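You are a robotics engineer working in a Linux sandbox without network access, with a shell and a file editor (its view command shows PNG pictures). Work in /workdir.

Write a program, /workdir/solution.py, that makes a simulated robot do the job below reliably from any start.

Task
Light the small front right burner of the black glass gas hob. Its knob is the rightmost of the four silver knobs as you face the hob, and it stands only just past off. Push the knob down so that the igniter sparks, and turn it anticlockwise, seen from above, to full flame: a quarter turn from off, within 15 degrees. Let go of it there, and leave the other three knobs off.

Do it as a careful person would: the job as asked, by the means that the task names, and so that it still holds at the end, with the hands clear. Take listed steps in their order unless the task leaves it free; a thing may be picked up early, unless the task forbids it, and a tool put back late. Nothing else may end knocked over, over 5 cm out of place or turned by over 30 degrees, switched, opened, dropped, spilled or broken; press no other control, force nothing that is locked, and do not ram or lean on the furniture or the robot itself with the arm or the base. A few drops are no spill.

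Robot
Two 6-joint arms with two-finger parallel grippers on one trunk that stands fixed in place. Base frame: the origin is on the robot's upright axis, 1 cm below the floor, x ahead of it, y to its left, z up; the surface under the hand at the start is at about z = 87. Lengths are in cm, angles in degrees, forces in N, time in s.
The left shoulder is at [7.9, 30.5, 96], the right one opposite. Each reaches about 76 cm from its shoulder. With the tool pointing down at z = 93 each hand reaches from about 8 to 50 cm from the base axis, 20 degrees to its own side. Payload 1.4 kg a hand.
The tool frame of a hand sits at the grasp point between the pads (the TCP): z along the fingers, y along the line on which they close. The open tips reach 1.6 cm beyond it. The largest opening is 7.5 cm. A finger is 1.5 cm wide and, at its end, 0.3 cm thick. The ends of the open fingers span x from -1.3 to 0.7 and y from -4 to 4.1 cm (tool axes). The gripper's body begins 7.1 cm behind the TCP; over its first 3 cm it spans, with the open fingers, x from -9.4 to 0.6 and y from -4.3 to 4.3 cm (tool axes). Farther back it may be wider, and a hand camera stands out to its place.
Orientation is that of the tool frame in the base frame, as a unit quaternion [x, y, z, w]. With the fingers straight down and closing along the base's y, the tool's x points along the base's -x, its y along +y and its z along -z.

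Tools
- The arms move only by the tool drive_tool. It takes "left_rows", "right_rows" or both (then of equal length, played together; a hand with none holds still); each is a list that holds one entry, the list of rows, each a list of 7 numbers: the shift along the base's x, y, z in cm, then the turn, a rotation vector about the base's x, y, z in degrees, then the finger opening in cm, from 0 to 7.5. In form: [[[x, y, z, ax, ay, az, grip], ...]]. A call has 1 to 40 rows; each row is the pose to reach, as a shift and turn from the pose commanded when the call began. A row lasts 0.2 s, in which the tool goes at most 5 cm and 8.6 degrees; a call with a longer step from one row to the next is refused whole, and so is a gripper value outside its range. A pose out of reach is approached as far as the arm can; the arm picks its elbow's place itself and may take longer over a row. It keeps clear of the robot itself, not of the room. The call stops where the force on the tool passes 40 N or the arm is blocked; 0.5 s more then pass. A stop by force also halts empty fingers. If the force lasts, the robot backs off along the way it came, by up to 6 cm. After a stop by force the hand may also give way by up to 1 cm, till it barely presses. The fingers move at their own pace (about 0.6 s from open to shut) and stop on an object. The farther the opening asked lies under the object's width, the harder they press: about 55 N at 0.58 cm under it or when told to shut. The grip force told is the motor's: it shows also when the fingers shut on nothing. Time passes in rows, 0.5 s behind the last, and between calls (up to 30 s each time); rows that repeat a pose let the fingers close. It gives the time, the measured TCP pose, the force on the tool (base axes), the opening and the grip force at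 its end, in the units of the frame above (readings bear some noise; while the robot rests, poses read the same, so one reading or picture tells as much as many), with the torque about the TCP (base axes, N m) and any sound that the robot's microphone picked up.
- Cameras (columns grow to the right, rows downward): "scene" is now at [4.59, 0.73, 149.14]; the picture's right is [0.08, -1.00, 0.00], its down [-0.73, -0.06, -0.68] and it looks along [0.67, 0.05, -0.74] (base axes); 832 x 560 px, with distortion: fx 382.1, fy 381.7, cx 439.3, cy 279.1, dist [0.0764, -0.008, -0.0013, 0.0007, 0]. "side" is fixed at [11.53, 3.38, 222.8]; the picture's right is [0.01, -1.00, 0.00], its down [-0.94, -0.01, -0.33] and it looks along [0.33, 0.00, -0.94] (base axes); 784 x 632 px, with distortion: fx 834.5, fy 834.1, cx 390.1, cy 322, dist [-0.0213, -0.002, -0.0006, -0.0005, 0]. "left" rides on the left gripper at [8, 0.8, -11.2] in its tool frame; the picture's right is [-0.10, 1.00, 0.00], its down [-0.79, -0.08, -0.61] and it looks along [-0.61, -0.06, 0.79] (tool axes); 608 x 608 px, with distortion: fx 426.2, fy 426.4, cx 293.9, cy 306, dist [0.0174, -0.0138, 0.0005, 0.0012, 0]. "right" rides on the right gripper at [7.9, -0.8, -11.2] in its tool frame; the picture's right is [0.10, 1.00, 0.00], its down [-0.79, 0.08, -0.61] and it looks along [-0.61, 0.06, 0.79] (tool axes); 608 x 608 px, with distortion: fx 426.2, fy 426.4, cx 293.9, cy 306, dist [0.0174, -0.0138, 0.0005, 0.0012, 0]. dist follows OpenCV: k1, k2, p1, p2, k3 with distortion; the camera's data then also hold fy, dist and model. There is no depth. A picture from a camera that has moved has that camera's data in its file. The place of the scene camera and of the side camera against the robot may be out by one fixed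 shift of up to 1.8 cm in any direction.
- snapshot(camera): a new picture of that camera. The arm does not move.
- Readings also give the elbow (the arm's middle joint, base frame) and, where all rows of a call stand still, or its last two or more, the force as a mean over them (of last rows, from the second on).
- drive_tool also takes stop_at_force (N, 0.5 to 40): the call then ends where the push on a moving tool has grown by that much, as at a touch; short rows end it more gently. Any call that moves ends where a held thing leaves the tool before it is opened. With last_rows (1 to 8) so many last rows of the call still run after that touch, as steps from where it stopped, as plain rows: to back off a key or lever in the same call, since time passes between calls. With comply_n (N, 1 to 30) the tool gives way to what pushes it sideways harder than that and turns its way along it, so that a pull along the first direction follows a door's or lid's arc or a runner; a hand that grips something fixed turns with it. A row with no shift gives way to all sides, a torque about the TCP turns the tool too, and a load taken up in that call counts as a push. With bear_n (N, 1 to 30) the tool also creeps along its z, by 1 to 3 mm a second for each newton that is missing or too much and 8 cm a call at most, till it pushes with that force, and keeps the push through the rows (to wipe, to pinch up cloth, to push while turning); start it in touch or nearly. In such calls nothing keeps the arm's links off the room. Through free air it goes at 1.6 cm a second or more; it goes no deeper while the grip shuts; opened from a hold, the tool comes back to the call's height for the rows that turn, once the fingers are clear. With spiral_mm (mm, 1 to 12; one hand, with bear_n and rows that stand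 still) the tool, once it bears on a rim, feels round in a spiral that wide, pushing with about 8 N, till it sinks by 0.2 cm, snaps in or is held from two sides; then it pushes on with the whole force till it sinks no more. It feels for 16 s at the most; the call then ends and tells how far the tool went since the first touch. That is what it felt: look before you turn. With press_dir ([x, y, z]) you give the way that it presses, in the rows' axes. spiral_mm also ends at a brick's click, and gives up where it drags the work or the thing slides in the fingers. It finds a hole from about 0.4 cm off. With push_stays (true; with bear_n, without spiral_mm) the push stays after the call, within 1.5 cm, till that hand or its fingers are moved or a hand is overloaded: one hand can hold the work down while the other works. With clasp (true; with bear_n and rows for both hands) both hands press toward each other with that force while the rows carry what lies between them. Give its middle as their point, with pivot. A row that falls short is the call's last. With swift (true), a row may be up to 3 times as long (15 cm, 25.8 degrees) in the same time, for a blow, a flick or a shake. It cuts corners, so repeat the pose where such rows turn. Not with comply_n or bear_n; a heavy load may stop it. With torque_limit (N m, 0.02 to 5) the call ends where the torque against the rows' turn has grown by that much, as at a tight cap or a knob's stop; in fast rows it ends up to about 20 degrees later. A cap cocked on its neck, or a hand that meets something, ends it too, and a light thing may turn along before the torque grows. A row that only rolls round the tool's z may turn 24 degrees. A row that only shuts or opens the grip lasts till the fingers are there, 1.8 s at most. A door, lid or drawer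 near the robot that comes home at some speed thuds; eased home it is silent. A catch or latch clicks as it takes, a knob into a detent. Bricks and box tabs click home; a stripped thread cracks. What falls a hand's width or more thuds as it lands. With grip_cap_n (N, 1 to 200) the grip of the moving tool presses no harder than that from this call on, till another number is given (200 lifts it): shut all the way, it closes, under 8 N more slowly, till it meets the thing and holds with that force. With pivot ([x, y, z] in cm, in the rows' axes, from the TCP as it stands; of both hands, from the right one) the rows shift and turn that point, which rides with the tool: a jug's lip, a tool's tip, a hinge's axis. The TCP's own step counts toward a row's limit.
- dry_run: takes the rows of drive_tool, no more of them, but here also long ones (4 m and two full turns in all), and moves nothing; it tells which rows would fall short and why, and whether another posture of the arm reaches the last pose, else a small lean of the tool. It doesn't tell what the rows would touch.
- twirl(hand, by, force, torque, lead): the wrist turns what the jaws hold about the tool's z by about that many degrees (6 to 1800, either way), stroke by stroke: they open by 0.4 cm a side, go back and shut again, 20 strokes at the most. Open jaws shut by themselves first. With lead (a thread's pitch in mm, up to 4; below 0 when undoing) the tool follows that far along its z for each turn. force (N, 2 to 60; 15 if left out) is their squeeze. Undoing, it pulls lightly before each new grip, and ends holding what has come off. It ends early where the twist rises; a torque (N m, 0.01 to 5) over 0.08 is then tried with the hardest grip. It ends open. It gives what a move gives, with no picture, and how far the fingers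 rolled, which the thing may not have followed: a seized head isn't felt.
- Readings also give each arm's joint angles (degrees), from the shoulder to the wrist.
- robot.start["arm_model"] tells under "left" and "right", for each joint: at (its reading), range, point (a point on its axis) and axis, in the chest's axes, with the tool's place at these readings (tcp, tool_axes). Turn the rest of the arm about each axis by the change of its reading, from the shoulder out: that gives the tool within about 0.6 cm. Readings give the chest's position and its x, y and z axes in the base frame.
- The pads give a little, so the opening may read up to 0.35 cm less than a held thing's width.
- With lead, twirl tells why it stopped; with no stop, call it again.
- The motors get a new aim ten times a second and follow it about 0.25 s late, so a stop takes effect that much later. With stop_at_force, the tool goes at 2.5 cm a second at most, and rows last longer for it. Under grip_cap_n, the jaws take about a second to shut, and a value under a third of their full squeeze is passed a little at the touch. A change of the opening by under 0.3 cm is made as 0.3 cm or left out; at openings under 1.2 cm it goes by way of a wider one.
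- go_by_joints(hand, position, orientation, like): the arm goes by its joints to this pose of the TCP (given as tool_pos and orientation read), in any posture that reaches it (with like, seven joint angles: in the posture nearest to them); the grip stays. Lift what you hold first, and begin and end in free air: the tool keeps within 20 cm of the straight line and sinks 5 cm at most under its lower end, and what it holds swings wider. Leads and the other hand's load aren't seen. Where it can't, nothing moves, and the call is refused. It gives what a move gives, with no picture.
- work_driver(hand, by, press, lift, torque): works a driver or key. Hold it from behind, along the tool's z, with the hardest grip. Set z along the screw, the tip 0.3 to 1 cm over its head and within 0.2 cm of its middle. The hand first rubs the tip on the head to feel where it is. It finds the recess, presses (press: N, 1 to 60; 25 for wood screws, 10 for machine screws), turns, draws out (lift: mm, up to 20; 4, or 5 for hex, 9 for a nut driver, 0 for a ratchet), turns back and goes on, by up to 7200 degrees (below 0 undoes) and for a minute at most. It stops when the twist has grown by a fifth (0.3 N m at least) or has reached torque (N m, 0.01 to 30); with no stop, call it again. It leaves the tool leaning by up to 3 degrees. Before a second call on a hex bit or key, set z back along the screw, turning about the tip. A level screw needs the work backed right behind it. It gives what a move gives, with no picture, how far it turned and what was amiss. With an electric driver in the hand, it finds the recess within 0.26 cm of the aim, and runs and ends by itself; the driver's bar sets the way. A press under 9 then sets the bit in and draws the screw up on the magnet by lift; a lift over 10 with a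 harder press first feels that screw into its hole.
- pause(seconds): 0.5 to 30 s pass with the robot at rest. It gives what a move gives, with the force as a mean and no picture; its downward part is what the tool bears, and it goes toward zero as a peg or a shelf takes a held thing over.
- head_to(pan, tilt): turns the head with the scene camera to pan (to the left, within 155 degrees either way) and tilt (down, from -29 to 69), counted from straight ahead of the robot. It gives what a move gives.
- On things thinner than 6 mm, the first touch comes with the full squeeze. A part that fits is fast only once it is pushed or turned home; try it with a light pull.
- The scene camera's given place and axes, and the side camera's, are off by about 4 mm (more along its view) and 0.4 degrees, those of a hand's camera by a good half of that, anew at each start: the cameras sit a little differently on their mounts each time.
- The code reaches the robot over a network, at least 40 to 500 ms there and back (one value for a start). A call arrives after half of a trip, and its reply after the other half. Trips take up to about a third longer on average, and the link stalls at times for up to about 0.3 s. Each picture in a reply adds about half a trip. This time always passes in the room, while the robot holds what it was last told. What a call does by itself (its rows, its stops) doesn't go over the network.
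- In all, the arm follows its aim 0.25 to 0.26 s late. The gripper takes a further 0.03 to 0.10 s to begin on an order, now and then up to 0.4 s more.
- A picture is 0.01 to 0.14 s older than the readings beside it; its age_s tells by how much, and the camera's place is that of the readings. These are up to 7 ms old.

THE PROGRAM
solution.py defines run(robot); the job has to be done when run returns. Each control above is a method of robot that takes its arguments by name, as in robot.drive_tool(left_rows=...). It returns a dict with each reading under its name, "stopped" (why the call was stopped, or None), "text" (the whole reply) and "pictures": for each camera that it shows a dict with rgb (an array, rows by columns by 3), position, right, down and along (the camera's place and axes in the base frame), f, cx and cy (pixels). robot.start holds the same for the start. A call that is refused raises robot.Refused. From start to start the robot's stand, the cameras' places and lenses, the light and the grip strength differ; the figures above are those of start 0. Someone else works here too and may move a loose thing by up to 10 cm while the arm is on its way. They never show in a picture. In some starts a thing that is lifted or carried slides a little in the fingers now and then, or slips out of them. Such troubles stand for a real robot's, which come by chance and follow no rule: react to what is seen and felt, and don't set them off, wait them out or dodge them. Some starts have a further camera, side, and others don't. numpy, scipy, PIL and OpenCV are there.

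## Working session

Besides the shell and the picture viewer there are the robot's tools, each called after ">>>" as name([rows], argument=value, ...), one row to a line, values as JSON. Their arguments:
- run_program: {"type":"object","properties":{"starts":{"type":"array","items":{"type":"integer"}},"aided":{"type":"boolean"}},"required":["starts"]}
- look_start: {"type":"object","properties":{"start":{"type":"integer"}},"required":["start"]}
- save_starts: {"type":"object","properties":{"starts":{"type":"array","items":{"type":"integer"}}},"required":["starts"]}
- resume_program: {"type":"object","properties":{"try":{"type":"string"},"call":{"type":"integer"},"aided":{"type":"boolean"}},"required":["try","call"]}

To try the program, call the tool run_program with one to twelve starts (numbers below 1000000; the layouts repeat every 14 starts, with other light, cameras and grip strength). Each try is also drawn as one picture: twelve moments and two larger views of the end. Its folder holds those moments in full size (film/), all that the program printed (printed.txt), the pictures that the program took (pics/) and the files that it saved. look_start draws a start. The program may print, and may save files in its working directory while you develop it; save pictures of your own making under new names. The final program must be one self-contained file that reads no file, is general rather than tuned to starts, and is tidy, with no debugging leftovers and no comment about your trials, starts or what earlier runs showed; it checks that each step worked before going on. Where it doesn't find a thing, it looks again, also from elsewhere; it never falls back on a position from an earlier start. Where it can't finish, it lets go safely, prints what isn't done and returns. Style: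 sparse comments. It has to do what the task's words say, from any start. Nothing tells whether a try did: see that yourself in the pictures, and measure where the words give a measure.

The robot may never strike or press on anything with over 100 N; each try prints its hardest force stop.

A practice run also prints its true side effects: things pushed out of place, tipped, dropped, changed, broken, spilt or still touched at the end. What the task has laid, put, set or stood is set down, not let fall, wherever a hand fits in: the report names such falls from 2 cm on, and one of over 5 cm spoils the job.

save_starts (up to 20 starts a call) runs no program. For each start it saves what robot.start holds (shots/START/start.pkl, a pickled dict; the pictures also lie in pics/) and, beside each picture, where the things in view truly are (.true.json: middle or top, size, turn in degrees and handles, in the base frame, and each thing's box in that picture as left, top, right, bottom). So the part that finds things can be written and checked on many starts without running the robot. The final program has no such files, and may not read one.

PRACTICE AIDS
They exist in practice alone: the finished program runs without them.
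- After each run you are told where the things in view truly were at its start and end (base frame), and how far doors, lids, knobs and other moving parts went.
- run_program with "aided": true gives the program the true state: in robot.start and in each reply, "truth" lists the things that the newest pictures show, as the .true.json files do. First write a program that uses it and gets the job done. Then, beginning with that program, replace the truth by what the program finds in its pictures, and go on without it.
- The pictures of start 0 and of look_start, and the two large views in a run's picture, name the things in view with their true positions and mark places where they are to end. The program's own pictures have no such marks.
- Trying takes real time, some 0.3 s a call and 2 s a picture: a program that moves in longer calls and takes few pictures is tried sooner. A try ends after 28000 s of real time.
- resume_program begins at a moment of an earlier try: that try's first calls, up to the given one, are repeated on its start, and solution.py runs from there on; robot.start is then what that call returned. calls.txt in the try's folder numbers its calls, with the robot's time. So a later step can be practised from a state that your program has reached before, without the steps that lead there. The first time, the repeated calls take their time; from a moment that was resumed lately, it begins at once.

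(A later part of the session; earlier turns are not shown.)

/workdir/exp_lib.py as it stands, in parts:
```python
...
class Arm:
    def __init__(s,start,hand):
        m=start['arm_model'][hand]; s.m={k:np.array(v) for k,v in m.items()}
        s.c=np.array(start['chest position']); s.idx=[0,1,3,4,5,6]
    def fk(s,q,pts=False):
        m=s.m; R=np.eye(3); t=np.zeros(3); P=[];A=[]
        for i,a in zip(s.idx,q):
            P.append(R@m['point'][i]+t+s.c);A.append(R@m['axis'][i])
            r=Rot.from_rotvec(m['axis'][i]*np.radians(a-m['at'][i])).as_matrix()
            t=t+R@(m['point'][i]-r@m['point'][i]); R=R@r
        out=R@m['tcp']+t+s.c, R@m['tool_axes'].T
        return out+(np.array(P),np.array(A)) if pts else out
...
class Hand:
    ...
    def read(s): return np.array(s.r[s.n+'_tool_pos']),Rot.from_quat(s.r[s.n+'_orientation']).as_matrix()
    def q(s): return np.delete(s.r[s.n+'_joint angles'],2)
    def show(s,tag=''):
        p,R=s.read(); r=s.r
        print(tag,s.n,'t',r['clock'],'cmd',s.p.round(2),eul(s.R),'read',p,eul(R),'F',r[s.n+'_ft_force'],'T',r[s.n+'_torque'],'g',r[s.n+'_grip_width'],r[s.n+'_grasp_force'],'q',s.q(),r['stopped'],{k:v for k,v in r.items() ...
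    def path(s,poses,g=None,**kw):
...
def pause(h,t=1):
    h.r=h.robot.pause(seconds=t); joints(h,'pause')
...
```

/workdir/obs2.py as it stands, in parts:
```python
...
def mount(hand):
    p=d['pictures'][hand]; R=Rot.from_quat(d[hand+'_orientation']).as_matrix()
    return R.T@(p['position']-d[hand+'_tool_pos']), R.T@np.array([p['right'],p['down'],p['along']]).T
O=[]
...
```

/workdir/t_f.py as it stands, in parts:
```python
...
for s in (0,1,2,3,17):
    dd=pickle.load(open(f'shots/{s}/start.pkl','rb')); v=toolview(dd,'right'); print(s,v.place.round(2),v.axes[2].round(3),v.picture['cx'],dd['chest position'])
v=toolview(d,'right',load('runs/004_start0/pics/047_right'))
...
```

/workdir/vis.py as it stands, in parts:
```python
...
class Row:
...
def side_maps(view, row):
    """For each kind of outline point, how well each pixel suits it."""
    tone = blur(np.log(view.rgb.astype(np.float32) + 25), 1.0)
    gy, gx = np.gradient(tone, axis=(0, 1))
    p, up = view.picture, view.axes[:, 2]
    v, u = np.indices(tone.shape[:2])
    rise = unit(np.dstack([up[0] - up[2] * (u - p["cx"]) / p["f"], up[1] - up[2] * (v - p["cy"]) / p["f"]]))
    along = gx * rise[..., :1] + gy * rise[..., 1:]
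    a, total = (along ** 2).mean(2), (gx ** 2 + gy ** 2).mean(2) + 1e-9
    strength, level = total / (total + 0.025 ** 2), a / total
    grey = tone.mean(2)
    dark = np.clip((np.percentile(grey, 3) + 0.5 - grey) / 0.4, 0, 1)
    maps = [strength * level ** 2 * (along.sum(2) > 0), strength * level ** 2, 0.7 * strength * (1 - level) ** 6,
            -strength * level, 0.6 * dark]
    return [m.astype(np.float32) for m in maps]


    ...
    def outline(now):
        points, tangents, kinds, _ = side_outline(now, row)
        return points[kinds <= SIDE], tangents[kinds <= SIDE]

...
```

View /workdir/m.png

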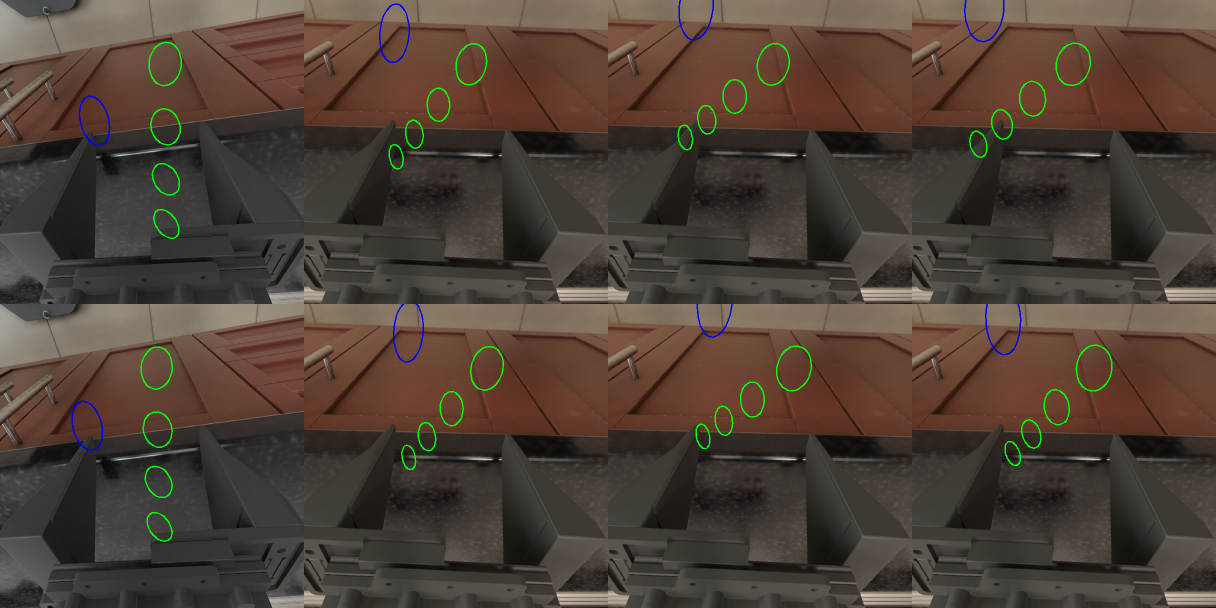

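```bash
cd /workdir; cat > main.py <<'E'
"""Light the front right burner of a gas hob: push its knob down and turn it to full flame.

The knob is too far for a grip from above. A nearly level hand takes it by its sides and
swings about its axis in short strokes, holding it down. Lengths in cm, angles in degrees.
"""
import cv2
import numpy as np
from scipy.ndimage import map_coordinates, maximum_filter
from scipy.optimize import least_squares
from scipy.spatial.transform import Rotation as Rot

# The hob's shape, counted from the top of its rightmost knob (x to the back, y to the left).
SPACING, RADIUS, BAND, STEM = 6.09, 1.9, 2.0, 1.45
BURNER = np.array([12.6, 6.7, 0.0])
COUNTER_DROP = 9.1

# The hand's shape, in the tool frame.
FINGER_TIP = np.array([0.55, 0.2, 1.6])
CAMERA_CORNER = np.array([10.2, 0.0, -12.3])
PAD_DEPTH = 0.3

FULL_FLAME, AIM, TOLERANCE = 90.0, 6.0, 15.0
MAX_STROKE = 28.0
GRIP_DROP = 0.6
MAX_PUSH = 24.0
STIFFNESS = np.radians([80, 80, 80, 10, 10, 10])  # N m per degree
SWIVEL, SHOULDER, ELBOW, NOD, WAG, ROLL = np.eye(6)
HOVER = -8.0 * NOD
UP = np.array([0.0, 0.0, 1.0])


class Unfinished(Exception):
    pass


def turn(degrees):
    return Rot.from_rotvec(degrees, degrees=True).as_matrix()


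def heading(azimuth):
    return turn(UP * azimuth)[:, 0]


def azimuth_of(v):
    return np.degrees(np.arctan2(v[1], v[0]))


def unit(v):
    return v / (np.linalg.norm(v, axis=-1, keepdims=True) + 1e-12)


def blur(image, sigma):
    return cv2.GaussianBlur(image, (0, 0), sigma)


def sample(image, uv):
    return map_coordinates(image, [uv[..., 1], uv[..., 0]], order=1, mode="nearest")


def level_grid(centre, half, step):
    offsets = np.arange(-half, half + step / 2, step)
    x, y = np.meshgrid(offsets, offsets, indexing="ij")
    return centre + np.dstack([x, y, 0 * x])


class View:
    """A picture with its camera. An error is a shift and a rotation vector about some point."""

    def __init__(self, picture, place=None, axes=None):
        self.picture = picture
        self.rgb = np.asarray(picture["rgb"])
        self.place = np.array(picture["position"], float) if place is None else place
        self.axes = np.array([picture[k] for k in ("right", "down", "along")], float) if axes is None else axes

    def grey(self):
        return self.rgb.astype(np.float32).mean(2)

    def moved(self, error, about):
        rot = turn(error[3:])
        return View(self.picture, about + error[:3] + rot @ (self.place - about), self.axes @ rot.T)

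    def project(self, points):
        p = self.picture
        local = (points - self.place) @ self.axes.T
        depth = np.maximum(local[..., 2], 1e-3)
        x, y = np.clip(local[..., 0] / depth, -1.7, 1.7), np.clip(local[..., 1] / depth, -1.7, 1.7)
        k1, k2, p1, p2, k3 = p.get("dist", np.zeros(5))
        r = x * x + y * y
        s = 1 + r * (k1 + r * (k2 + r * k3))
        u = p["f"] * (x * s + 2 * p1 * x * y + p2 * (r + 2 * x * x)) + p["cx"]
        v = p.get("fy", p["f"]) * (y * s + p1 * (r + 2 * y * y) + 2 * p2 * x * y) + p["cy"]
        return np.stack([u, v], -1)

    def shows(self, uv, margin=3):
        h, w = self.rgb.shape[:2]
        return (uv >= margin).all(-1) & (uv < [w - margin, h - margin]).all(-1)


class Row:
    """The four knobs, given by the top of the rightmost one and the hob's yaw."""

    def __init__(self, top, yaw):
        self.top, self.yaw = np.array(top, float), yaw
        self.axes = turn(UP * yaw)
        self.tops = self.top + np.outer(np.arange(4) * SPACING, self.axes[:, 1])


def snap(view, about, error, outline, sigma, reaches):
    """Refine a camera's error by drawing an outline onto the picture's edges."""
    tone = blur(np.sqrt(view.rgb.astype(np.float32) + 10), 0.8)
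    for reach in reaches:
        now = view.moved(error, about)
        points, tangents = outline(now)
        uv = now.project(points)
        normal = unit(now.project(points + 0.01 * tangents) - uv)[:, ::-1] * [1, -1]
        steps = np.arange(-reach, reach + 0.01, 0.2)
        line, half = uv[:, None] + normal[:, None] * steps[:, None], 0.7 * normal[:, None]
        edge = np.linalg.norm([sample(t, line + half) - sample(t, line - half) for t in cv2.split(tone)], axis=0)
        best = edge.argmax(1)
        ok = (best > 0) & (best < len(steps) - 1) & view.shows(uv) & (edge.max(1) > 0.4)
        nudged = np.array([view.moved(error + d, about).project(points) for d in 0.01 * np.eye(6)])
        slope = ((nudged - uv) * normal).sum(2).T[ok] / 0.01
        miss, step = steps[best][ok], np.zeros(6)
        for noise in reach * np.array([1, 0.5, 0.25, 0.25, 0.25]):
            weighted = slope.T / (noise ** 2 + (miss - slope @ step) ** 2)
            step = np.linalg.solve(weighted @ slope + np.diag(sigma ** -2.0), weighted @ miss - error / sigma ** 2)
        error = error + step
    return error


# ---- The knobs seen from above

def disc_chains(view, centre, half):
    """Rows of bright discs on the level through centre, each from right to left, the best first."""
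    step = 0.2
    grid = level_grid(centre, half, step)
    uv = view.project(grid)
    flat = blur(sample(np.log(blur(view.grey(), 0.6) + 25), uv), 1.0)

    def ring(radius):
        shifts = [np.round(heading(a)[:2] * radius / step).astype(int) for a in np.arange(16) * 22.5]
        return np.sort([np.roll(flat, s, (0, 1)) for s in shifts], axis=0)

    contrast = blur(np.minimum(flat, ring(0.63 * RADIUS)[1]) - ring(1.33 * RADIUS)[10:14].mean(0), 1.0)
    peaks = (contrast == maximum_filter(contrast, 15)) & (contrast > 0.15) & view.shows(uv)
    discs, contrast = grid[peaks], contrast[peaks]
    chains = []
    for first in range(len(discs)):
        for second in range(len(discs)):
            link = discs[second] - discs[first]
            if abs(np.linalg.norm(link) / SPACING - 1) > 0.25 or abs(azimuth_of(link) - 90) > 35:
                continue
            chain = [first, second]
            while len(chain) < 4:
                gaps = np.linalg.norm(discs - 2 * discs[chain[-1]] + discs[chain[-2]], axis=1)
                if gaps.min() > 1.0:
                    break
                chain.append(gaps.argmin())
            chains.append(chain)
    return [discs[c] for c in sorted(chains, key=lambda c: -contrast[c].sum())]


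def match_tops(view, row, discs, about, sigma):
    """The camera's error that lays the row's tops on these discs."""
    tops, seen = row.tops[:len(discs)], view.project(discs)
    scale = view.picture["f"] / np.linalg.norm(row.top - view.place)

    def misfit(error):
        return np.r_[(view.moved(error, about).project(tops) - seen).ravel() / (0.15 * scale), error / sigma]

    radial = np.array([heading(a) for a in range(0, 360, 10)])
    rims = (tops[:, None] + RADIUS * radial).reshape(-1, 3), np.tile(np.cross(UP, radial), (len(tops), 1))
    reaches = np.maximum(scale * np.array([0.35, 0.2, 0.12]), 1.6)
    return snap(view, about, least_squares(misfit, np.zeros(6)).x, lambda _: rims, sigma, reaches)


def find_row(view, centre):
    chains = [c for c in disc_chains(view, centre, 40) if len(c) == 4]
    if not chains:
        return None
    discs = chains[0]
    row = Row(discs[0], azimuth_of(discs[3] - discs[0]) - 90)
    error = match_tops(view, row, discs, row.top, np.array([10, 10, 10, 0.01, 0.01, 10]))
    return Row(row.top - turn(-error[3:]) @ error[:3], row.yaw - error[5])


def dot_angle(view, row, index):
    """How far a knob's dark dot stands anticlockwise from off, which is straight back."""
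    offsets = level_grid(np.zeros(3), RADIUS, 0.04)
    radius = np.linalg.norm(offsets, axis=2) / RADIUS
    face = blur(sample(view.grey(), view.project(row.tops[index] + offsets @ row.axes.T)), 1.2)
    plain = cv2.morphologyEx(face, cv2.MORPH_CLOSE, cv2.getStructuringElement(cv2.MORPH_ELLIPSE, (13, 13)))
    dark = (1 - face / (plain + 1e-3)) * ((radius > 0.65) & (radius < 0.9))
    dot = offsets[np.unravel_index(dark.argmax(), dark.shape)]
    rival = dark[np.linalg.norm(offsets - dot, axis=2) > 0.5].max()
    return (azimuth_of(dot) + 90) % 360 - 90 if dark.max() > max(0.12, 2 * rival) else None


def flame_seen(view, row):
    uv = view.project(level_grid(row.top + row.axes @ BURNER, 6, 0.2))
    r, g, b = (sample(c, uv) for c in cv2.split(view.rgb.astype(np.float32)))
    return ((b > 1.5 * r + 15) & (b > 1.2 * g + 10) & view.shows(uv)).mean() > 0.02


# ---- The knobs and fingers seen from the camera under the level hand

LOWER, UPPER, SIDE, FACE, DARK = range(5)


def side_outline(view, row):
    """Points on the knobs' rims, sides, faces and dark stems, with tangents, kinds and weights."""
    parts = []
    for top, weight in zip(row.tops, (1.5, 1.0, 0.7, 0.5)):
        towards = view.place - top
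        distance = np.hypot(*towards[:2])
        half = np.arccos(RADIUS / distance)
        across = np.arcsin(np.linspace(-0.93, 0.93, 16) * np.sin(half))
        marks = [(RADIUS, a, BAND, LOWER) for a in across]
        marks += [(RADIUS - 0.05, a, 0.02, UPPER) for a in across]
        marks += [(RADIUS, a, z, SIDE) for a in (-half, half) for z in np.linspace(0.15, 0.9, 7) * BAND]
        marks += [(RADIUS, a, z, FACE) for a in across[[0, 1, 3, 6, 9, 12, 14, 15]]
                  for z in np.linspace(0.22, 0.82, 4) * BAND]
        marks += [(STEM, a, BAND + 0.3, DARK) for a in across[[0, 2, 4, 6, 9, 11, 13, 15]]]
        r, a, z, kind = np.array(marks).T
        radial = np.c_[np.cos(a), np.sin(a), 0 * a] @ turn(UP * azimuth_of(towards)).T
        points = top + r[:, None] * radial - np.outer(z, UP)
        tangents = np.where((kind == SIDE)[:, None], UP, np.cross(UP, radial))
        rays, seen = unit((points - view.place)[:, :2]), np.ones(len(a), bool)
        for x, y, _ in row.tops - view.place:
            if np.hypot(x, y) < distance - 0.01:
                seen &= np.abs(rays @ [y, -x]) > RADIUS + 0.05
        parts.append(np.c_[points, tangents, kind, np.full(len(a), weight)][seen])
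    parts = np.vstack(parts)
    return parts[:, :3], parts[:, 3:6], parts[:, 6].astype(int), parts[:, 7]


def side_maps(view):
    """For each kind of outline point, how well each pixel suits it."""
    tone = blur(np.log(view.rgb.astype(np.float32) + 25), 1.0)
    gy, gx = np.gradient(tone, axis=(0, 1))
    p, up = view.picture, view.axes[:, 2]
    v, u = np.indices(tone.shape[:2])
    upright = unit(np.dstack([up[0] - up[2] * (u - p["cx"]) / p["f"], up[1] - up[2] * (v - p["cy"]) / p["f"]]))
    rise = gx * upright[..., :1] + gy * upright[..., 1:]
    total = (gx ** 2 + gy ** 2).mean(2) + 1e-9
    edge, level = total / (total + 0.025 ** 2), (rise ** 2).mean(2) / total
    grey = tone.mean(2)
    dark = np.clip((np.percentile(grey, 3) + 0.5 - grey) / 0.4, 0, 1)
    rim = edge * level ** 2
    return np.float32([rim * (rise.sum(2) > 0), rim, 0.7 * edge * (1 - level) ** 6, -edge * level, 0.6 * dark])


def match_side(view, row, about, prior, reach=40):
    """The camera's error that lays the row on the knobs' sides, and how well it fits."""
    maps = side_maps(view)
    pad = 2 * reach + 2
    coarse = [np.pad(blur(m, 2.0)[::2, ::2], pad) for m in maps]
    sight = unit(row.top - view.place)
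    level = unit(np.cross(UP, sight))
    sideways = np.array([level, np.cross(sight, level)])
    slope = (view.project(row.top - 0.1 * sideways) - view.project(row.top)).T / 0.1

    def slid(depth, spin):
        error = prior + np.r_[sight * depth + (turn(spin) - np.eye(3)) @ (about - row.top), spin]
        now = view.moved(error, about)
        points, _, kinds, weights = side_outline(now, row)
        uv = now.project(points)
        ok = view.shows(uv, -2 * reach)
        total = np.zeros((2 * reach + 1,) * 2, np.float32)
        for (u, v), kind, weight in zip(np.round(uv[ok] / 2).astype(int) + pad, kinds[ok], np.float32(weights[ok])):
            total += weight * coarse[kind][v - reach:v + reach + 1, u - reach:u + reach + 1]
        shift = np.array(np.unravel_index(total.argmax(), total.shape))[::-1] - reach
        error[:3] += np.linalg.solve(slope, 2.0 * shift) @ sideways
        return total.max() / weights.sum(), error

    def edges(now):
        points, tangents, kinds, _ = side_outline(now, row)
        return points[kinds <= SIDE], tangents[kinds <= SIDE]

    def score(error):
        now = view.moved(error, about)
        points, _, kinds, weights = side_outline(now, row)
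        uv = now.project(points)
        weights = weights * view.shows(uv)
        total = sum(weights[kinds == k] @ sample(m, uv[kinds == k]) for k, m in enumerate(maps))
        return total / (weights[kinds != FACE].sum() + 10)

    spins = [sight * roll + UP * yaw + level * pitch for roll in range(-6, 7, 2)
             for yaw, pitch in ((0, 0), (-3, -3), (-3, 3), (3, -3), (3, 3))]
    guesses = sorted((slid(d, s) for d in np.linspace(-1.8, 1.8, 7) for s in spins), key=lambda g: -g[0])
    sigma = np.array([1.5, 1.5, 1.5, 3, 3, 3])
    best = max((snap(view, about, e, edges, sigma, (5, 3, 2, 2)) for _, e in guesses[:10]), key=score)
    return best, score(best)


def mount_shift(view, place, axes, opening):
    """How far the camera sits from its given place, in its own axes, by the dark fingertips."""
    tips = place + np.array([(FINGER_TIP + [0, opening / 2, 0]) * [1, s, 1] for s in (-1, 1)]) @ axes.T
    grey, found = blur(view.grey(), 0.7), []
    for u, v in np.round(view.project(tips)).astype(int):
        patch = cv2.resize(grey[v - 25:v + 50, u - 35:u + 35], None, fx=4, fy=4)
        dark, light = np.percentile(patch, 5), np.median(patch[:100])
        _, labels = cv2.connectedComponents(np.uint8(patch < dark + 0.35 * (light - dark)))
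        rows, columns = np.nonzero(labels == np.bincount(labels[-1], minlength=2)[1:].argmax() + 1)
        if light < dark + 30 or not len(rows) or rows.min() == 0:
            return None
        found.append([u - 35 + (columns[rows < rows.min() + 12].mean() - 1.5) / 4, v - 25 + (rows.min() - 2) / 4])

    def misfit(shift):
        return (View(view.picture, view.place + shift @ view.axes, view.axes).project(tips) - found).ravel()

    fit = least_squares(misfit, np.zeros(3))
    return fit.x if np.abs(fit.fun).max() < 2.5 and np.linalg.norm(fit.x) < 1.3 else None


# ---- The arm

class Arm:
    """Plans in joint angles and sends the tool poses that belong to them."""

    def __init__(self, robot, side):
        self.robot, self.side, self.reply = robot, side, robot.start
        model, used = robot.start["arm_model"][side], [0, 1, 3, 4, 5, 6]
        chest, chest_axes = np.array(robot.start["chest position"]), np.array(robot.start["chest axes"])
        self.zero, self.limits = np.array(model["at"])[used], np.array(model["range"])[used].T
        self.points = chest + np.array(model["point"])[used] @ chest_axes
        self.hinges = unit(np.array(model["axis"])[used] @ chest_axes)
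        self.tcp = chest + np.array(model["tcp"]) @ chest_axes
        self.tool_axes = Rot.from_matrix((np.array(model["tool_axes"]) @ chest_axes).T).as_matrix()
        self.aim, self.opening = self.zero.copy(), 7.5

    def reading(self, name):
        return np.array(self.reply[f"{self.side}_{name}"], float)

    def joints(self):
        return np.delete(self.reading("joint angles"), 2)

    def read_pose(self):
        return self.reading("tool_pos"), Rot.from_quat(self.reading("orientation")).as_matrix()

    def chain(self, q):
        """The tool's place and axes, and its Jacobian in cm and radians per radian."""
        rot, shift, points, hinges = np.eye(3), np.zeros(3), [], []
        for point, hinge, step in zip(self.points, self.hinges, turn(self.hinges * (q - self.zero)[:, None])):
            points.append(rot @ point + shift)
            hinges.append(rot @ hinge)
            shift, rot = shift + rot @ (point - step @ point), rot @ step
        place = rot @ self.tcp + shift
        return place, rot @ self.tool_axes, np.c_[np.cross(hinges, place - points), hinges].T

    def pose(self, q):
        return self.chain(q)[:2]

    def solve(self, place, axes):
        q = np.array([25.0, 55, 50, 0, 90, 0])
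        for _ in range(25):
            at, rot, jacobian = self.chain(q)
            miss = np.r_[place - at, Rot.from_matrix(axes @ rot.T).as_rotvec()]
            if np.abs(miss).max() < 1e-3:
                return q
            step = np.degrees(np.linalg.lstsq(jacobian, miss, rcond=None)[0])
            q = np.clip(q + step / max(1, np.abs(step).max() / 20), *self.limits)
        return None

    def pressing(self, q, force):
        """The aim at which the soft joints stay at q while the tool exerts this force."""
        return q + force @ self.chain(q)[2][:3] / 100 / STIFFNESS

    def follow(self, path):
        for begin in range(0, len(path), 40):
            part = np.clip(path[begin:begin + 40], self.limits[0] + 1, self.limits[1] - 1)
            origin, axes = self.pose(self.aim)
            rows = [np.r_[place - origin, Rot.from_matrix(rot @ axes.T).as_rotvec(degrees=True), self.opening].tolist()
                    for place, rot in map(self.pose, part)]
            self.reply = self.robot.drive_tool(**{f"{self.side}_rows": [rows]})
            self.aim = part[-1]
            if self.reply["stopped"]:
                self.aim = self.joints()
                raise Unfinished(f"the arm was stopped ({self.reply['stopped']})")

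    def move(self, *targets, pace=3.0, hold=1):
        """Go through these joint angles by about pace cm a row, and rest for hold rows."""
        path, last = [], self.aim
        for q in targets:
            speeds = np.array([self.chain(last + (q - last) * t)[2] @ np.radians(q - last) for t in (0, 0.5, 1)])
            shift, spin = np.linalg.norm(speeds.reshape(3, 2, 3), axis=2).max(0)
            count = int(max(shift / pace, np.degrees(spin) / 7.5)) + 1
            path += [last + (q - last) * (i + 1) / count for i in range(count)]
            last = q
        self.follow(path + [last] * hold)

    def grip(self, opening):
        self.opening = opening
        self.follow([self.aim] * 4)

    def clicked(self):
        return "click" in str(self.reply.get("heard", ""))


def grip_joints(arm, row, error, azimuth, pitch, offset=np.zeros(3)):
    """The joint readings at which the pads truly lie at the knob's sides."""
    axes = Rot.from_euler("ZY", [azimuth, 90 + pitch], degrees=True).as_matrix()
    place = row.top - GRIP_DROP * UP - PAD_DEPTH * axes[:, 2] + offset
    return arm.solve(place - error[:3], turn(-error[3:]) @ axes)


def plan_stroke(arm, row, error, sweep):
    """First azimuth and pitch of a stroke. A steep pitch keeps the camera off the counter."""
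    lowest = azimuth_of(row.top - arm.points[0]) - abs(sweep) / 2
    lowest = np.clip(lowest, row.yaw - 12, row.yaw + 42 - abs(sweep))  # the next knob, the hob's corner
    ends = lowest, lowest + abs(sweep)
    for pitch in np.arange(24, 11.9, -0.5):
        postures = [grip_joints(arm, row, error, azimuth, pitch) for azimuth in ends]
        if all(q is not None and q @ ELBOW > 2 * pitch - 11 for q in postures):
            return ends[int(sweep < 0)], pitch
    return None


class Job:
    def __init__(self, robot):
        self.robot = robot
        self.arm = self.row = self.mount = self.push = None
        self.error = np.zeros(6)  # the hand's true pose against its reading
        self.at_knob = False

    def snapshot(self, camera):
        return View(self.robot.snapshot(camera=camera)["pictures"][camera])

    def find_hob(self):
        centre = np.array(self.robot.start["chest position"]) + [65, 0, -1]
        for pan, tilt in ((5, 40), (-10, 35), (20, 45), (0, 52), (5, 28)):
            self.robot.head_to(pan=pan, tilt=tilt)
            self.robot.pause(seconds=0.5)
            self.row = find_row(self.snapshot("scene"), centre)
            if self.row is None and "side" in self.robot.start["pictures"]:
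                self.row = find_row(self.snapshot("side"), centre)
            if self.row is not None:
                return
        raise Unfinished("the four knobs were not found")

    def choose_arm(self):
        choices = []
        for side, bonus in (("right", 5), ("left", 0)):  # the right hand stays farther from the other knobs
            arm = Arm(self.robot, side)
            plan = plan_stroke(arm, self.row, np.zeros(6), MAX_STROKE)
            choices.append((plan[1] + bonus if plan else -np.linalg.norm(self.row.top - arm.points[0]), arm))
        self.arm = arm = max(choices, key=lambda c: c[0])[1]
        place, axes = arm.pose(arm.aim)
        lifted = arm.solve(place + UP * np.clip(self.row.top[2] + 3 - place[2], 0, 10), axes)
        arm.move(*([] if lifted is None else [lifted]), self.rest())

    def rest(self):
        shoulder = self.arm.points[0]
        azimuth = 0.6 * azimuth_of(self.row.top - shoulder)
        place = np.r_[(shoulder + 48 * heading(azimuth))[:2], self.row.top[2] + 12]
        return self.arm.solve(place, Rot.from_euler("ZY", [azimuth, 125], degrees=True).as_matrix())

    def top_posture(self, height, pixel):
        """The hand rolled so that its camera looks down along the knobs, between the fingers."""
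        arm, row = self.arm, self.row
        first = View(self.robot.start["pictures"][arm.side])

        def misfit(q):
            place, axes = arm.pose(q)
            rot = axes @ arm.tool_axes.T
            view = View(first.picture, place + rot @ (first.place - arm.tcp), first.axes @ rot.T)
            uv = view.project(row.tops) - [first.picture["cx"], first.picture["cy"]]
            return np.r_[(uv[0] - pixel) / [60, 15], uv[2, 0] / 60, (place[2] - row.top[2] - height) / 0.3,
                         np.hypot(*(view.place - row.top)[:2]) / 6, (q @ WAG - 90) / 40]

        guess = [25, 60, 30, 40, 90, 100 if arm.side == "left" else -100]
        return least_squares(misfit, guess, bounds=([-20, 0, 26, -80, 45, -105], [60, 90, 120, 80, 135, 105])).x

    def read_knobs(self):
        """The angles of the knobs in view, the rightmost first, and the hand's error there."""
        arm, row = self.arm, self.row
        arm.opening = 7.5
        for height, pixel in ((8, (0, -170)), (11, (40, -140)), (8, (-40, -200))):
            q = self.top_posture(height, pixel)
            rolled = self.rest() + ROLL * (q @ ROLL)
            arm.move(rolled, q, hold=3)
            view, tcp = self.snapshot(arm.side), arm.read_pose()[0]
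            arm.move(rolled, self.rest())
            chains = disc_chains(view, row.tops[1], 20)
            if chains and abs(chains[0][0, 1] - row.top[1]) < 0.7 * SPACING:
                error = match_tops(view, row, chains[0], tcp, np.array([2, 2, 2, 3, 3, 3.0]))
                angles = [dot_angle(view.moved(error, tcp), row, i) for i in range(len(chains[0]))]
                if angles[0] is not None:
                    return angles, error
        raise Unfinished("the knob's mark could not be read")

    def sight_knob(self):
        """Measure the hand's error with its own camera."""
        arm = self.arm
        arm.reply = self.robot.pause(seconds=0.5)
        view = self.snapshot(arm.side)
        place, axes = arm.read_pose()
        if self.mount is None:
            self.mount = mount_shift(view, place, axes, arm.reading("grip_width"))
        if self.mount is not None:
            view = View(view.picture, view.place + self.mount @ view.axes, view.axes)
        error, score = match_side(view, self.row, place, self.error)
        if score > 0.35:
            self.error = error
        return score > 0.35

    def true_pose(self):
        place, axes = self.arm.read_pose()
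        return place + self.error[:3], turn(self.error[3:]) @ axes

    def wrist_step(self):
        """The wrist's move onto the knob, then the knob's depth on the pads and the camera's clearance."""
        arm, goal = self.arm, self.row.top - GRIP_DROP * UP
        q = arm.joints()
        shift = self.true_pose()[0] - arm.pose(q)[0]

        def tool_point(x, point):
            place, axes = arm.pose(q + x[0] * NOD + x[1] * WAG)
            return place + shift + turn(self.error[3:]) @ axes @ point

        x = least_squares(lambda x: tool_point(x, [0, 0, x[2]]) - goal, np.zeros(3)).x
        return x[0] * NOD + x[1] * WAG, x[2], tool_point(x, CAMERA_CORNER)[2] - self.row.top[2] + COUNTER_DROP

    def hover_joints(self, sweep, back, up):
        plan = plan_stroke(self.arm, self.row, self.error, sweep)
        if plan is None:
            raise Unfinished("the knob is out of reach")
        offset = up * UP - back * heading(azimuth_of(self.row.top - self.arm.points[0]))
        return grip_joints(self.arm, self.row, self.error, *plan, offset) + HOVER

    def reach_over_knob(self, sweep):
        """The heavy joints stick, but trail evenly while the arm keeps stretching."""
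        arm = self.arm
        arm.opening = 5.6 if arm.side == "right" else 5.2
        arm.move(self.hover_joints(sweep, 7, 2))
        if not self.sight_knob():
            return False
        self.at_knob = True
        arm.move(self.hover_joints(sweep, 1.5, 0), pace=1.5)
        if not self.sight_knob():
            return False
        trail = (arm.aim - arm.joints()) * (SHOULDER + ELBOW)
        arm.move(self.hover_joints(sweep, 0, 0) + trail, pace=1.0)
        if not self.sight_knob():
            return False
        _, depth, clearance = self.wrist_step()
        return -0.7 < depth < 0.8 and clearance > 1.0

    def take_knob(self):
        """Only the light wrist joints move: first sideways, then down round the knob."""
        arm = self.arm
        for _ in range(3):
            wag = self.wrist_step()[0] @ WAG
            if abs(wag) > 0.5:
                arm.move(arm.aim + wag * WAG, pace=0.5)
        for share in (0.8, 1, 1, 1):
            step = self.wrist_step()[0]
            if np.abs(step).max() > 0.5:
                arm.move(arm.aim + share * step, pace=0.6)
        step, depth, clearance = self.wrist_step()
        if np.abs(step).max() > 1.2 or depth > 0.9 or clearance < 0.8:
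            return False
        arm.grip(0.0)
        return abs(arm.reading("grip_width") - 2 * RADIUS) < 0.5

    def push_and_turn(self, sweep):
        """One stroke with the knob held down. Gives the angle that the hand swung."""
        arm = self.arm
        q = arm.joints()
        place, axes = arm.pose(q)
        pivot = place + axes[:, 2] * self.wrist_step()[1]
        slant = 0.5 * heading(azimuth_of(place - arm.points[0])) - UP  # spares the soft wrist
        force = 0.0
        while self.push is None:
            force += 2.0
            arm.move(arm.pressing(q, force * slant), pace=1.0)
            if arm.clicked() or force >= MAX_PUSH:
                self.push = min(1.3 * force + 2.5, MAX_PUSH)
        arm.move(arm.pressing(q, self.push * slant), pace=1.2, hold=2)
        for angle in np.linspace(0, sweep, 11)[1:]:
            rot = turn(UP * angle)
            swung = arm.solve(pivot + rot @ (place - pivot), rot @ axes)
            if swung is None:
                break
            q = np.vstack([q, swung])
        q = np.atleast_2d(q)
        arm.move(*[arm.pressing(posture, self.push * slant) for posture in q], hold=5)
        arm.move(q[-1], pace=1.5)
        return azimuth_of(arm.read_pose()[1][:, 1]) - azimuth_of(axes[:, 1])

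    def let_go(self):
        arm = self.arm
        if self.at_knob:
            if arm.opening == 0:
                arm.grip(5.3)
            raised = arm.aim + HOVER - 2.5 * SHOULDER
            arm.move(raised, pace=1.2)
            place, axes = arm.pose(raised)
            back = heading(azimuth_of(place - arm.points[0]))
            arm.move(arm.solve(place - 9 * back, axes), pace=2.0, hold=0)
            self.at_knob = False

    def stroke(self, sweep):
        for _ in range(4):
            if self.reach_over_knob(sweep) and self.take_knob():
                swung = self.push_and_turn(sweep)
                self.let_go()
                return swung
            self.let_go()
        raise Unfinished("the knob could not be gripped")

    def burner_lit(self):
        return flame_seen(self.snapshot("scene"), self.row)

    def light(self):
        self.find_hob()
        self.choose_arm()
        angles, error = self.read_knobs()
        self.error[:3] = 0.7 * error[:3]
        for _ in range(4):
            remaining = FULL_FLAME - angles[0]
            for strokes in range(int(abs(remaining) / MAX_STROKE) + 1, 0, -1):
                sweep = np.clip(remaining / strokes + np.sign(remaining), -MAX_STROKE, MAX_STROKE)
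                remaining -= self.stroke(sweep)
            self.arm.move(self.rest())
            angles, _ = self.read_knobs()
            lit = self.burner_lit()
            if lit and abs(angles[0] - FULL_FLAME) < AIM:
                break
            if not lit:
                self.push = min(self.push + 4, MAX_PUSH)
        if not lit or abs(angles[0] - FULL_FLAME) > TOLERANCE:
            raise Unfinished(f"the knob stands at {angles[0]:.0f} degrees and the burner is {'' if lit else 'not '}lit")
        print(f"The burner is lit and its knob stands at {angles[0]:.0f} degrees.")


def run(robot):
    job = Job(robot)
    try:
        job.light()
    except (Unfinished, robot.Refused) as reason:
        print(f"Not done: {reason}.")
        job.let_go()
E
cat > dbg.py <<'E'


# ---- development trace
np.set_printoptions(precision=2, suppress=True, linewidth=200)
def _r(x):
    if isinstance(x,(tuple,list)): return [_r(a) for a in x]
    if isinstance(x,np.ndarray): return np.round(x,2).tolist()
    if isinstance(x,(float,np.floating)): return round(float(x),2)
    if isinstance(x,Row): return _r([x.top,x.yaw])
    return x
def _knobs(r):
    return [(x['name'].replace(' burner knob',''),x['now']) for x in r.get('truth',[]) if 'knob' in x['name'] and (abs(x['now'])>.005 or 'small' in x['name'])]
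def _trace(name):
    f=globals()[name]
    def g(*a,**k):
        out=f(*a,**k); print('  ',name,_r(out)); return out
    globals()[name]=g
for _n in ('find_row','match_side','mount_shift','flame_seen','plan_stroke'): _trace(_n)
def _tm(cls,name):
    f=getattr(cls,name)
    def g(self,*a,**k):
        out=f(self,*a,**k); print('*',name,_r(a),_r(out), _r(self.wrist_step()) if name in('reach_over_knob','take_knob') else '', self.push if name=='stroke' else ''); return out
    setattr(cls,name,g)
for _n in ('read_knobs','reach_over_knob','take_knob','stroke'): _tm(Job,_n)
_follow=Arm.follow
def _f(self,path):
    try: _follow(self,path)
    finally:
        p,R=self.read_pose()
        extra=[l for l in self.reply['text'].split('\n') if not l.startswith(('left_','right_','chest','head','clock','right joints allow','left joints allow'))]
        print('      ',self.side[0],self.reply['clock'],p,(Rot.from_matrix(R).as_euler('ZYZ',degrees=True)-[0,90,0]).round(1),'q',self.joints(),'lag',(self.joints()-self.aim).round(1),'F',self.reading('ft_force'),'g',self.reading('grip_width'),_knobs(self.reply) or '',extra or '')
Arm.follow=_f
_ms=match_side
_log=[]
def match_side(view,row,about,prior,*a,**k):
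    import pickle
    out=_ms(view,row,about,prior,*a,**k)
    pic=dict(view.picture); pic['rgb']=cv2.imencode('.png',pic['rgb'])[1]
    _log.append(dict(pic=pic,place=view.place,axes=view.axes,top=row.top,yaw=row.yaw,about=about,prior=prior.copy(),out=out))
    pickle.dump(_log,open('side.pkl','wb'))
    return out
E
cat > t_scene.py <<'E'
from main import *
import pickle,json,os,time
np.set_printoptions(precision=2,suppress=True)
for s in sorted(map(int,os.listdir('shots'))):
    d=pickle.load(open(f'shots/{s}/start.pkl','rb')); k={}
    for c in d['pictures']:
        for x in json.load(open(f'shots/{s}/pics/000_{c}.true.json'))['things']: k[x['name']]=x
    a=np.array(k['small burner knob']['centre']); v=np.array(k['wok burner knob']['centre'])-a; out=[]
    for c in ('scene','side'):
        if c not in d['pictures']: continue
        view=View(d['pictures'][c]); r=find_row(view,np.array([65,0,95.]))
        out.append(None if r is None else (np.r_[r.top-a-[0,0,1.2],r.yaw-azimuth_of(v)+90],[len(x) for x in disc_chains(view,np.array([65,0,95.]),40)]))
    print(s,*out)
E
time python3 t_scene.py; python3 - <<'E'
from main import *
import json
def load(f):
    p=json.load(open(f+'.json')); p['rgb']=cv2.imread(f+'.png')[...,::-1].copy(); return p
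row=Row([69.7,4.6,96.1],1.6)
for f in ('003_start0/pics/009','003_start0/pics/017','003_start0/pics/019','004_start0/pics/008'):
    v=View(load(f'runs/{f}_left')); tcp=v.place+np.array([0,.5,13.75])@v.axes
    ch=disc_chains(v,row.tops[1],20); print([c.round(1).tolist() for c in ch[:1]])
    if ch:
        e=match_tops(v,row,ch[0],tcp,np.array([2,2,2,3,3,3.])); print(e.round(2),[dot_angle(v.moved(e,tcp),row,i) for i in range(len(ch[0]))])
E
```

```text
0 (array([-0.43,  1.21,  0.82,  0.23]), [4, 3, 2]) (array([ 0.17,  1.71,  0.98, -0.03]), [4, 3, 2])
1 (array([-0.21, -0.73,  0.34,  0.59]), [4, 3, 2]) (array([ 0.09, -0.85, -0.23, -0.01]), [4, 3, 2])
2 (array([0.12, 0.64, 0.55, 0.1 ]), [4, 3, 2]) (array([ 0.26,  0.51, -0.34,  0.03]), [4, 3, 2])
3 (array([-1.31, -0.29, -1.12, -0.35]), [4, 3, 2]) (array([-0.89,  0.99,  0.07, -0.03]), [4, 3, 2])
4 (array([-0.77,  0.94,  0.86, -0.27]), [4, 3, 2]) (array([-0.25,  0.89,  0.2 , -0.19]), [4, 3, 2])
5 (array([-0.22, -0.11,  0.61, -0.35]), [4, 3, 2]) (array([ 1.21, -0.68, -0.07,  0.16]), [4, 3, 2])
6 (array([ 0.64, -1.05,  1.05, -0.3 ]), [4, 3, 2]) (array([ 0.87, -0.73,  0.09,  0.03]), [4, 3, 2])
7 (array([0.07, 0.79, 0.52, 0.2 ]), [4, 3, 2]) (array([-0.28,  0.85, -0.12, -0.04]), [4, 3, 2])
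8 (array([-0.1 , -0.43,  0.45,  0.11]), [4, 3, 2]) (array([ 0.78, -0.27,  0.33,  0.07]), [4, 3, 2])
9 (array([-1.52, -0.47,  0.48, -0.54]), [4, 3, 2]) (array([-1.09,  0.62,  0.84, -0.09]), [4, 3, 2])
10 (array([-0.49,  0.2 ,  0.9 , -0.31]), [4, 3, 2]) (array([-0.22,  0.99,  0.  , -0.08]), [4, 3, 2])
11 (array([ 0.35,  0.1 , -0.06, -0.34]), [4, 3, 2]) (array([ 0.63, -0.37,  0.08, -0.09]), [4, 3, 2])
12 (array([ 0.53, -0.75,  0.04, -0.66]), [4, 3, 2]) (array([ 0.59, -1.31,  0.1 ,  0.08]), [4, 3, 2])
13 (array([ 1.12,  0.58, -0.59,  0.14]), [4, 3, 2]) (array([1.15, 0.53, 0.23, 0.25]), [4, 3, 2])
14 (array([-0.97,  0.67,  0.38, -0.53]), [4, 3, 2]) (array([-1.11, -0.14,  0.3 , -0.18]), [4, 3, 2])
15 (array([-0.8 , -0.73,  0.63, -1.04]), [4, 3, 2]) (array([-0.44, -0.88,  0.42,  0.04]), [4, 3, 2])
16 (array([-0.91, -0.33, -0.42, -0.48]), [4, 3, 2]) (array([-0.13, -0.53,  0.11, -0.14]), [4, 3, 2])
17 (array([-0.03, -1.38,  0.42, -0.84]), [4, 3, 2]) (array([ 0.49, -0.83,  0.6 ,  0.22]), [4, 3, 2])
18 (array([ 0.74, -1.79, -0.2 , -0.03]), [4, 3, 2]) (array([ 0.02, -1.07, -0.18,  0.06]), [4, 3, 2])
19 (array([-0.56,  0.67,  0.73, -0.03]), [4, 3, 2]) (array([-0.78,  0.25,  0.69, -0.14]), [4, 3, 2])
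20 (array([-0.23,  1.34,  0.05,  0.23]), [4, 3, 2]) (array([ 0.49,  1.24,  0.4 , -0.1 ]), [4, 3, 2])
21 (array([-0.01, -0.6 ,  0.24, -0.08]), [4, 3, 2]) (array([ 0.36, -1.2 ,  0.5 ,  0.09]), [4, 3, 2])
22 (array([-0.19, -0.84,  0.78, -0.13]), [4, 3, 2]) (array([-0.15, -0.81,  0.44,  0.27]), [4, 3, 2])
23 (array([ 0.11,  0.31,  0.38, -0.49]), [4, 3, 2]) (array([ 0.53,  0.89, -0.11,  0.18]), [4, 3, 2])
24 (array([ 0.35, -1.2 ,  0.39, -0.4 ]), [4, 3, 2]) (array([ 0.43, -0.72,  0.75,  0.51]), [4, 3, 2])
25 (array([-1.69,  0.41,  0.5 , -0.77]), [4, 3, 2]) (array([-0.75,  0.19,  0.34, -0.08]), [4, 3, 2])
26 (array([ 0.21,  0.85,  0.14, -0.51]), [4, 3, 2]) (array([-0.1 ,  1.11,  0.43, -0.39]), [4, 3, 2])
27 (array([-1.  ,  1.1 , -0.46, -0.45]), [4, 3, 2]) (array([-0.66,  0.85,  0.37,  0.02]), [4, 3, 2])
29 (array([-0.76,  0.48,  0.87, -0.38]), [4, 3, 2]) (array([-0.48,  1.18, -0.08, -0.  ]), [4, 3, 2])
31 (array([-0.73, -0.91,  0.24,  0.27]), [4, 3, 2]) (array([-0.15, -1.45,  0.37,  0.11]), [4, 3, 2])
35 (array([ 0.23,  1.06,  0.68, -0.74]), [4, 3, 2]) (array([0.97, 0.65, 0.56, 0.04]), [4, 3, 2])
43 (array([-0.7 , -0.74,  1.28, -0.2 ]), [4, 3, 2]) None
45 (array([-1.02,  1.47,  0.54, -0.55]), [4, 3, 2]) (array([-1.08,  1.29,  0.08,  0.14]), [4, 3, 2])
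49 (array([ 0.76, -0.63,  0.05, -0.13]), [4, 3, 2]) (array([ 0.  , -1.08,  0.4 , -0.  ]), [4, 3, 2])
[[[70.9, 4.3, 96.1], [70.3, 10.7, 96.1], [69.9, 17.1, 96.1]]]
[ 0.11  0.19 -0.66  1.35  2.56 -1.36] [np.float64(11.309932474020258), np.float64(0.7440592028887778), np.float64(0.763898460930065)]
[[[70.1, 4.3, 96.1], [69.5, 10.9, 96.1]]]
[ 0.14 -0.25 -0.64  3.06  1.45 -1.47] [np.float64(9.833563964207173), None]
[[[70.7, 3.3, 96.1], [70.1, 10.1, 96.1]]]
[ 0.16 -0.1  -0.57  2.4   2.21 -0.96] [np.float64(9.833563964207173), np.float64(-0.7440592028886357)]
[[[70.7, 2.9, 96.1], [70.3, 9.5, 96.1], [69.7, 16.3, 96.1], [69.7, 22.7, 96.1]]]
[ 0.24 -0.31 -0.54  1.02  1.82 -1.01] [np.float64(9.833563964207173), np.float64(-2.231174608031182), np.float64(-2.231174608031182), np.float64(-0.7638984609299229)]
real	0m8.856s
user	0m7.950s
sys	0m1.026s
```

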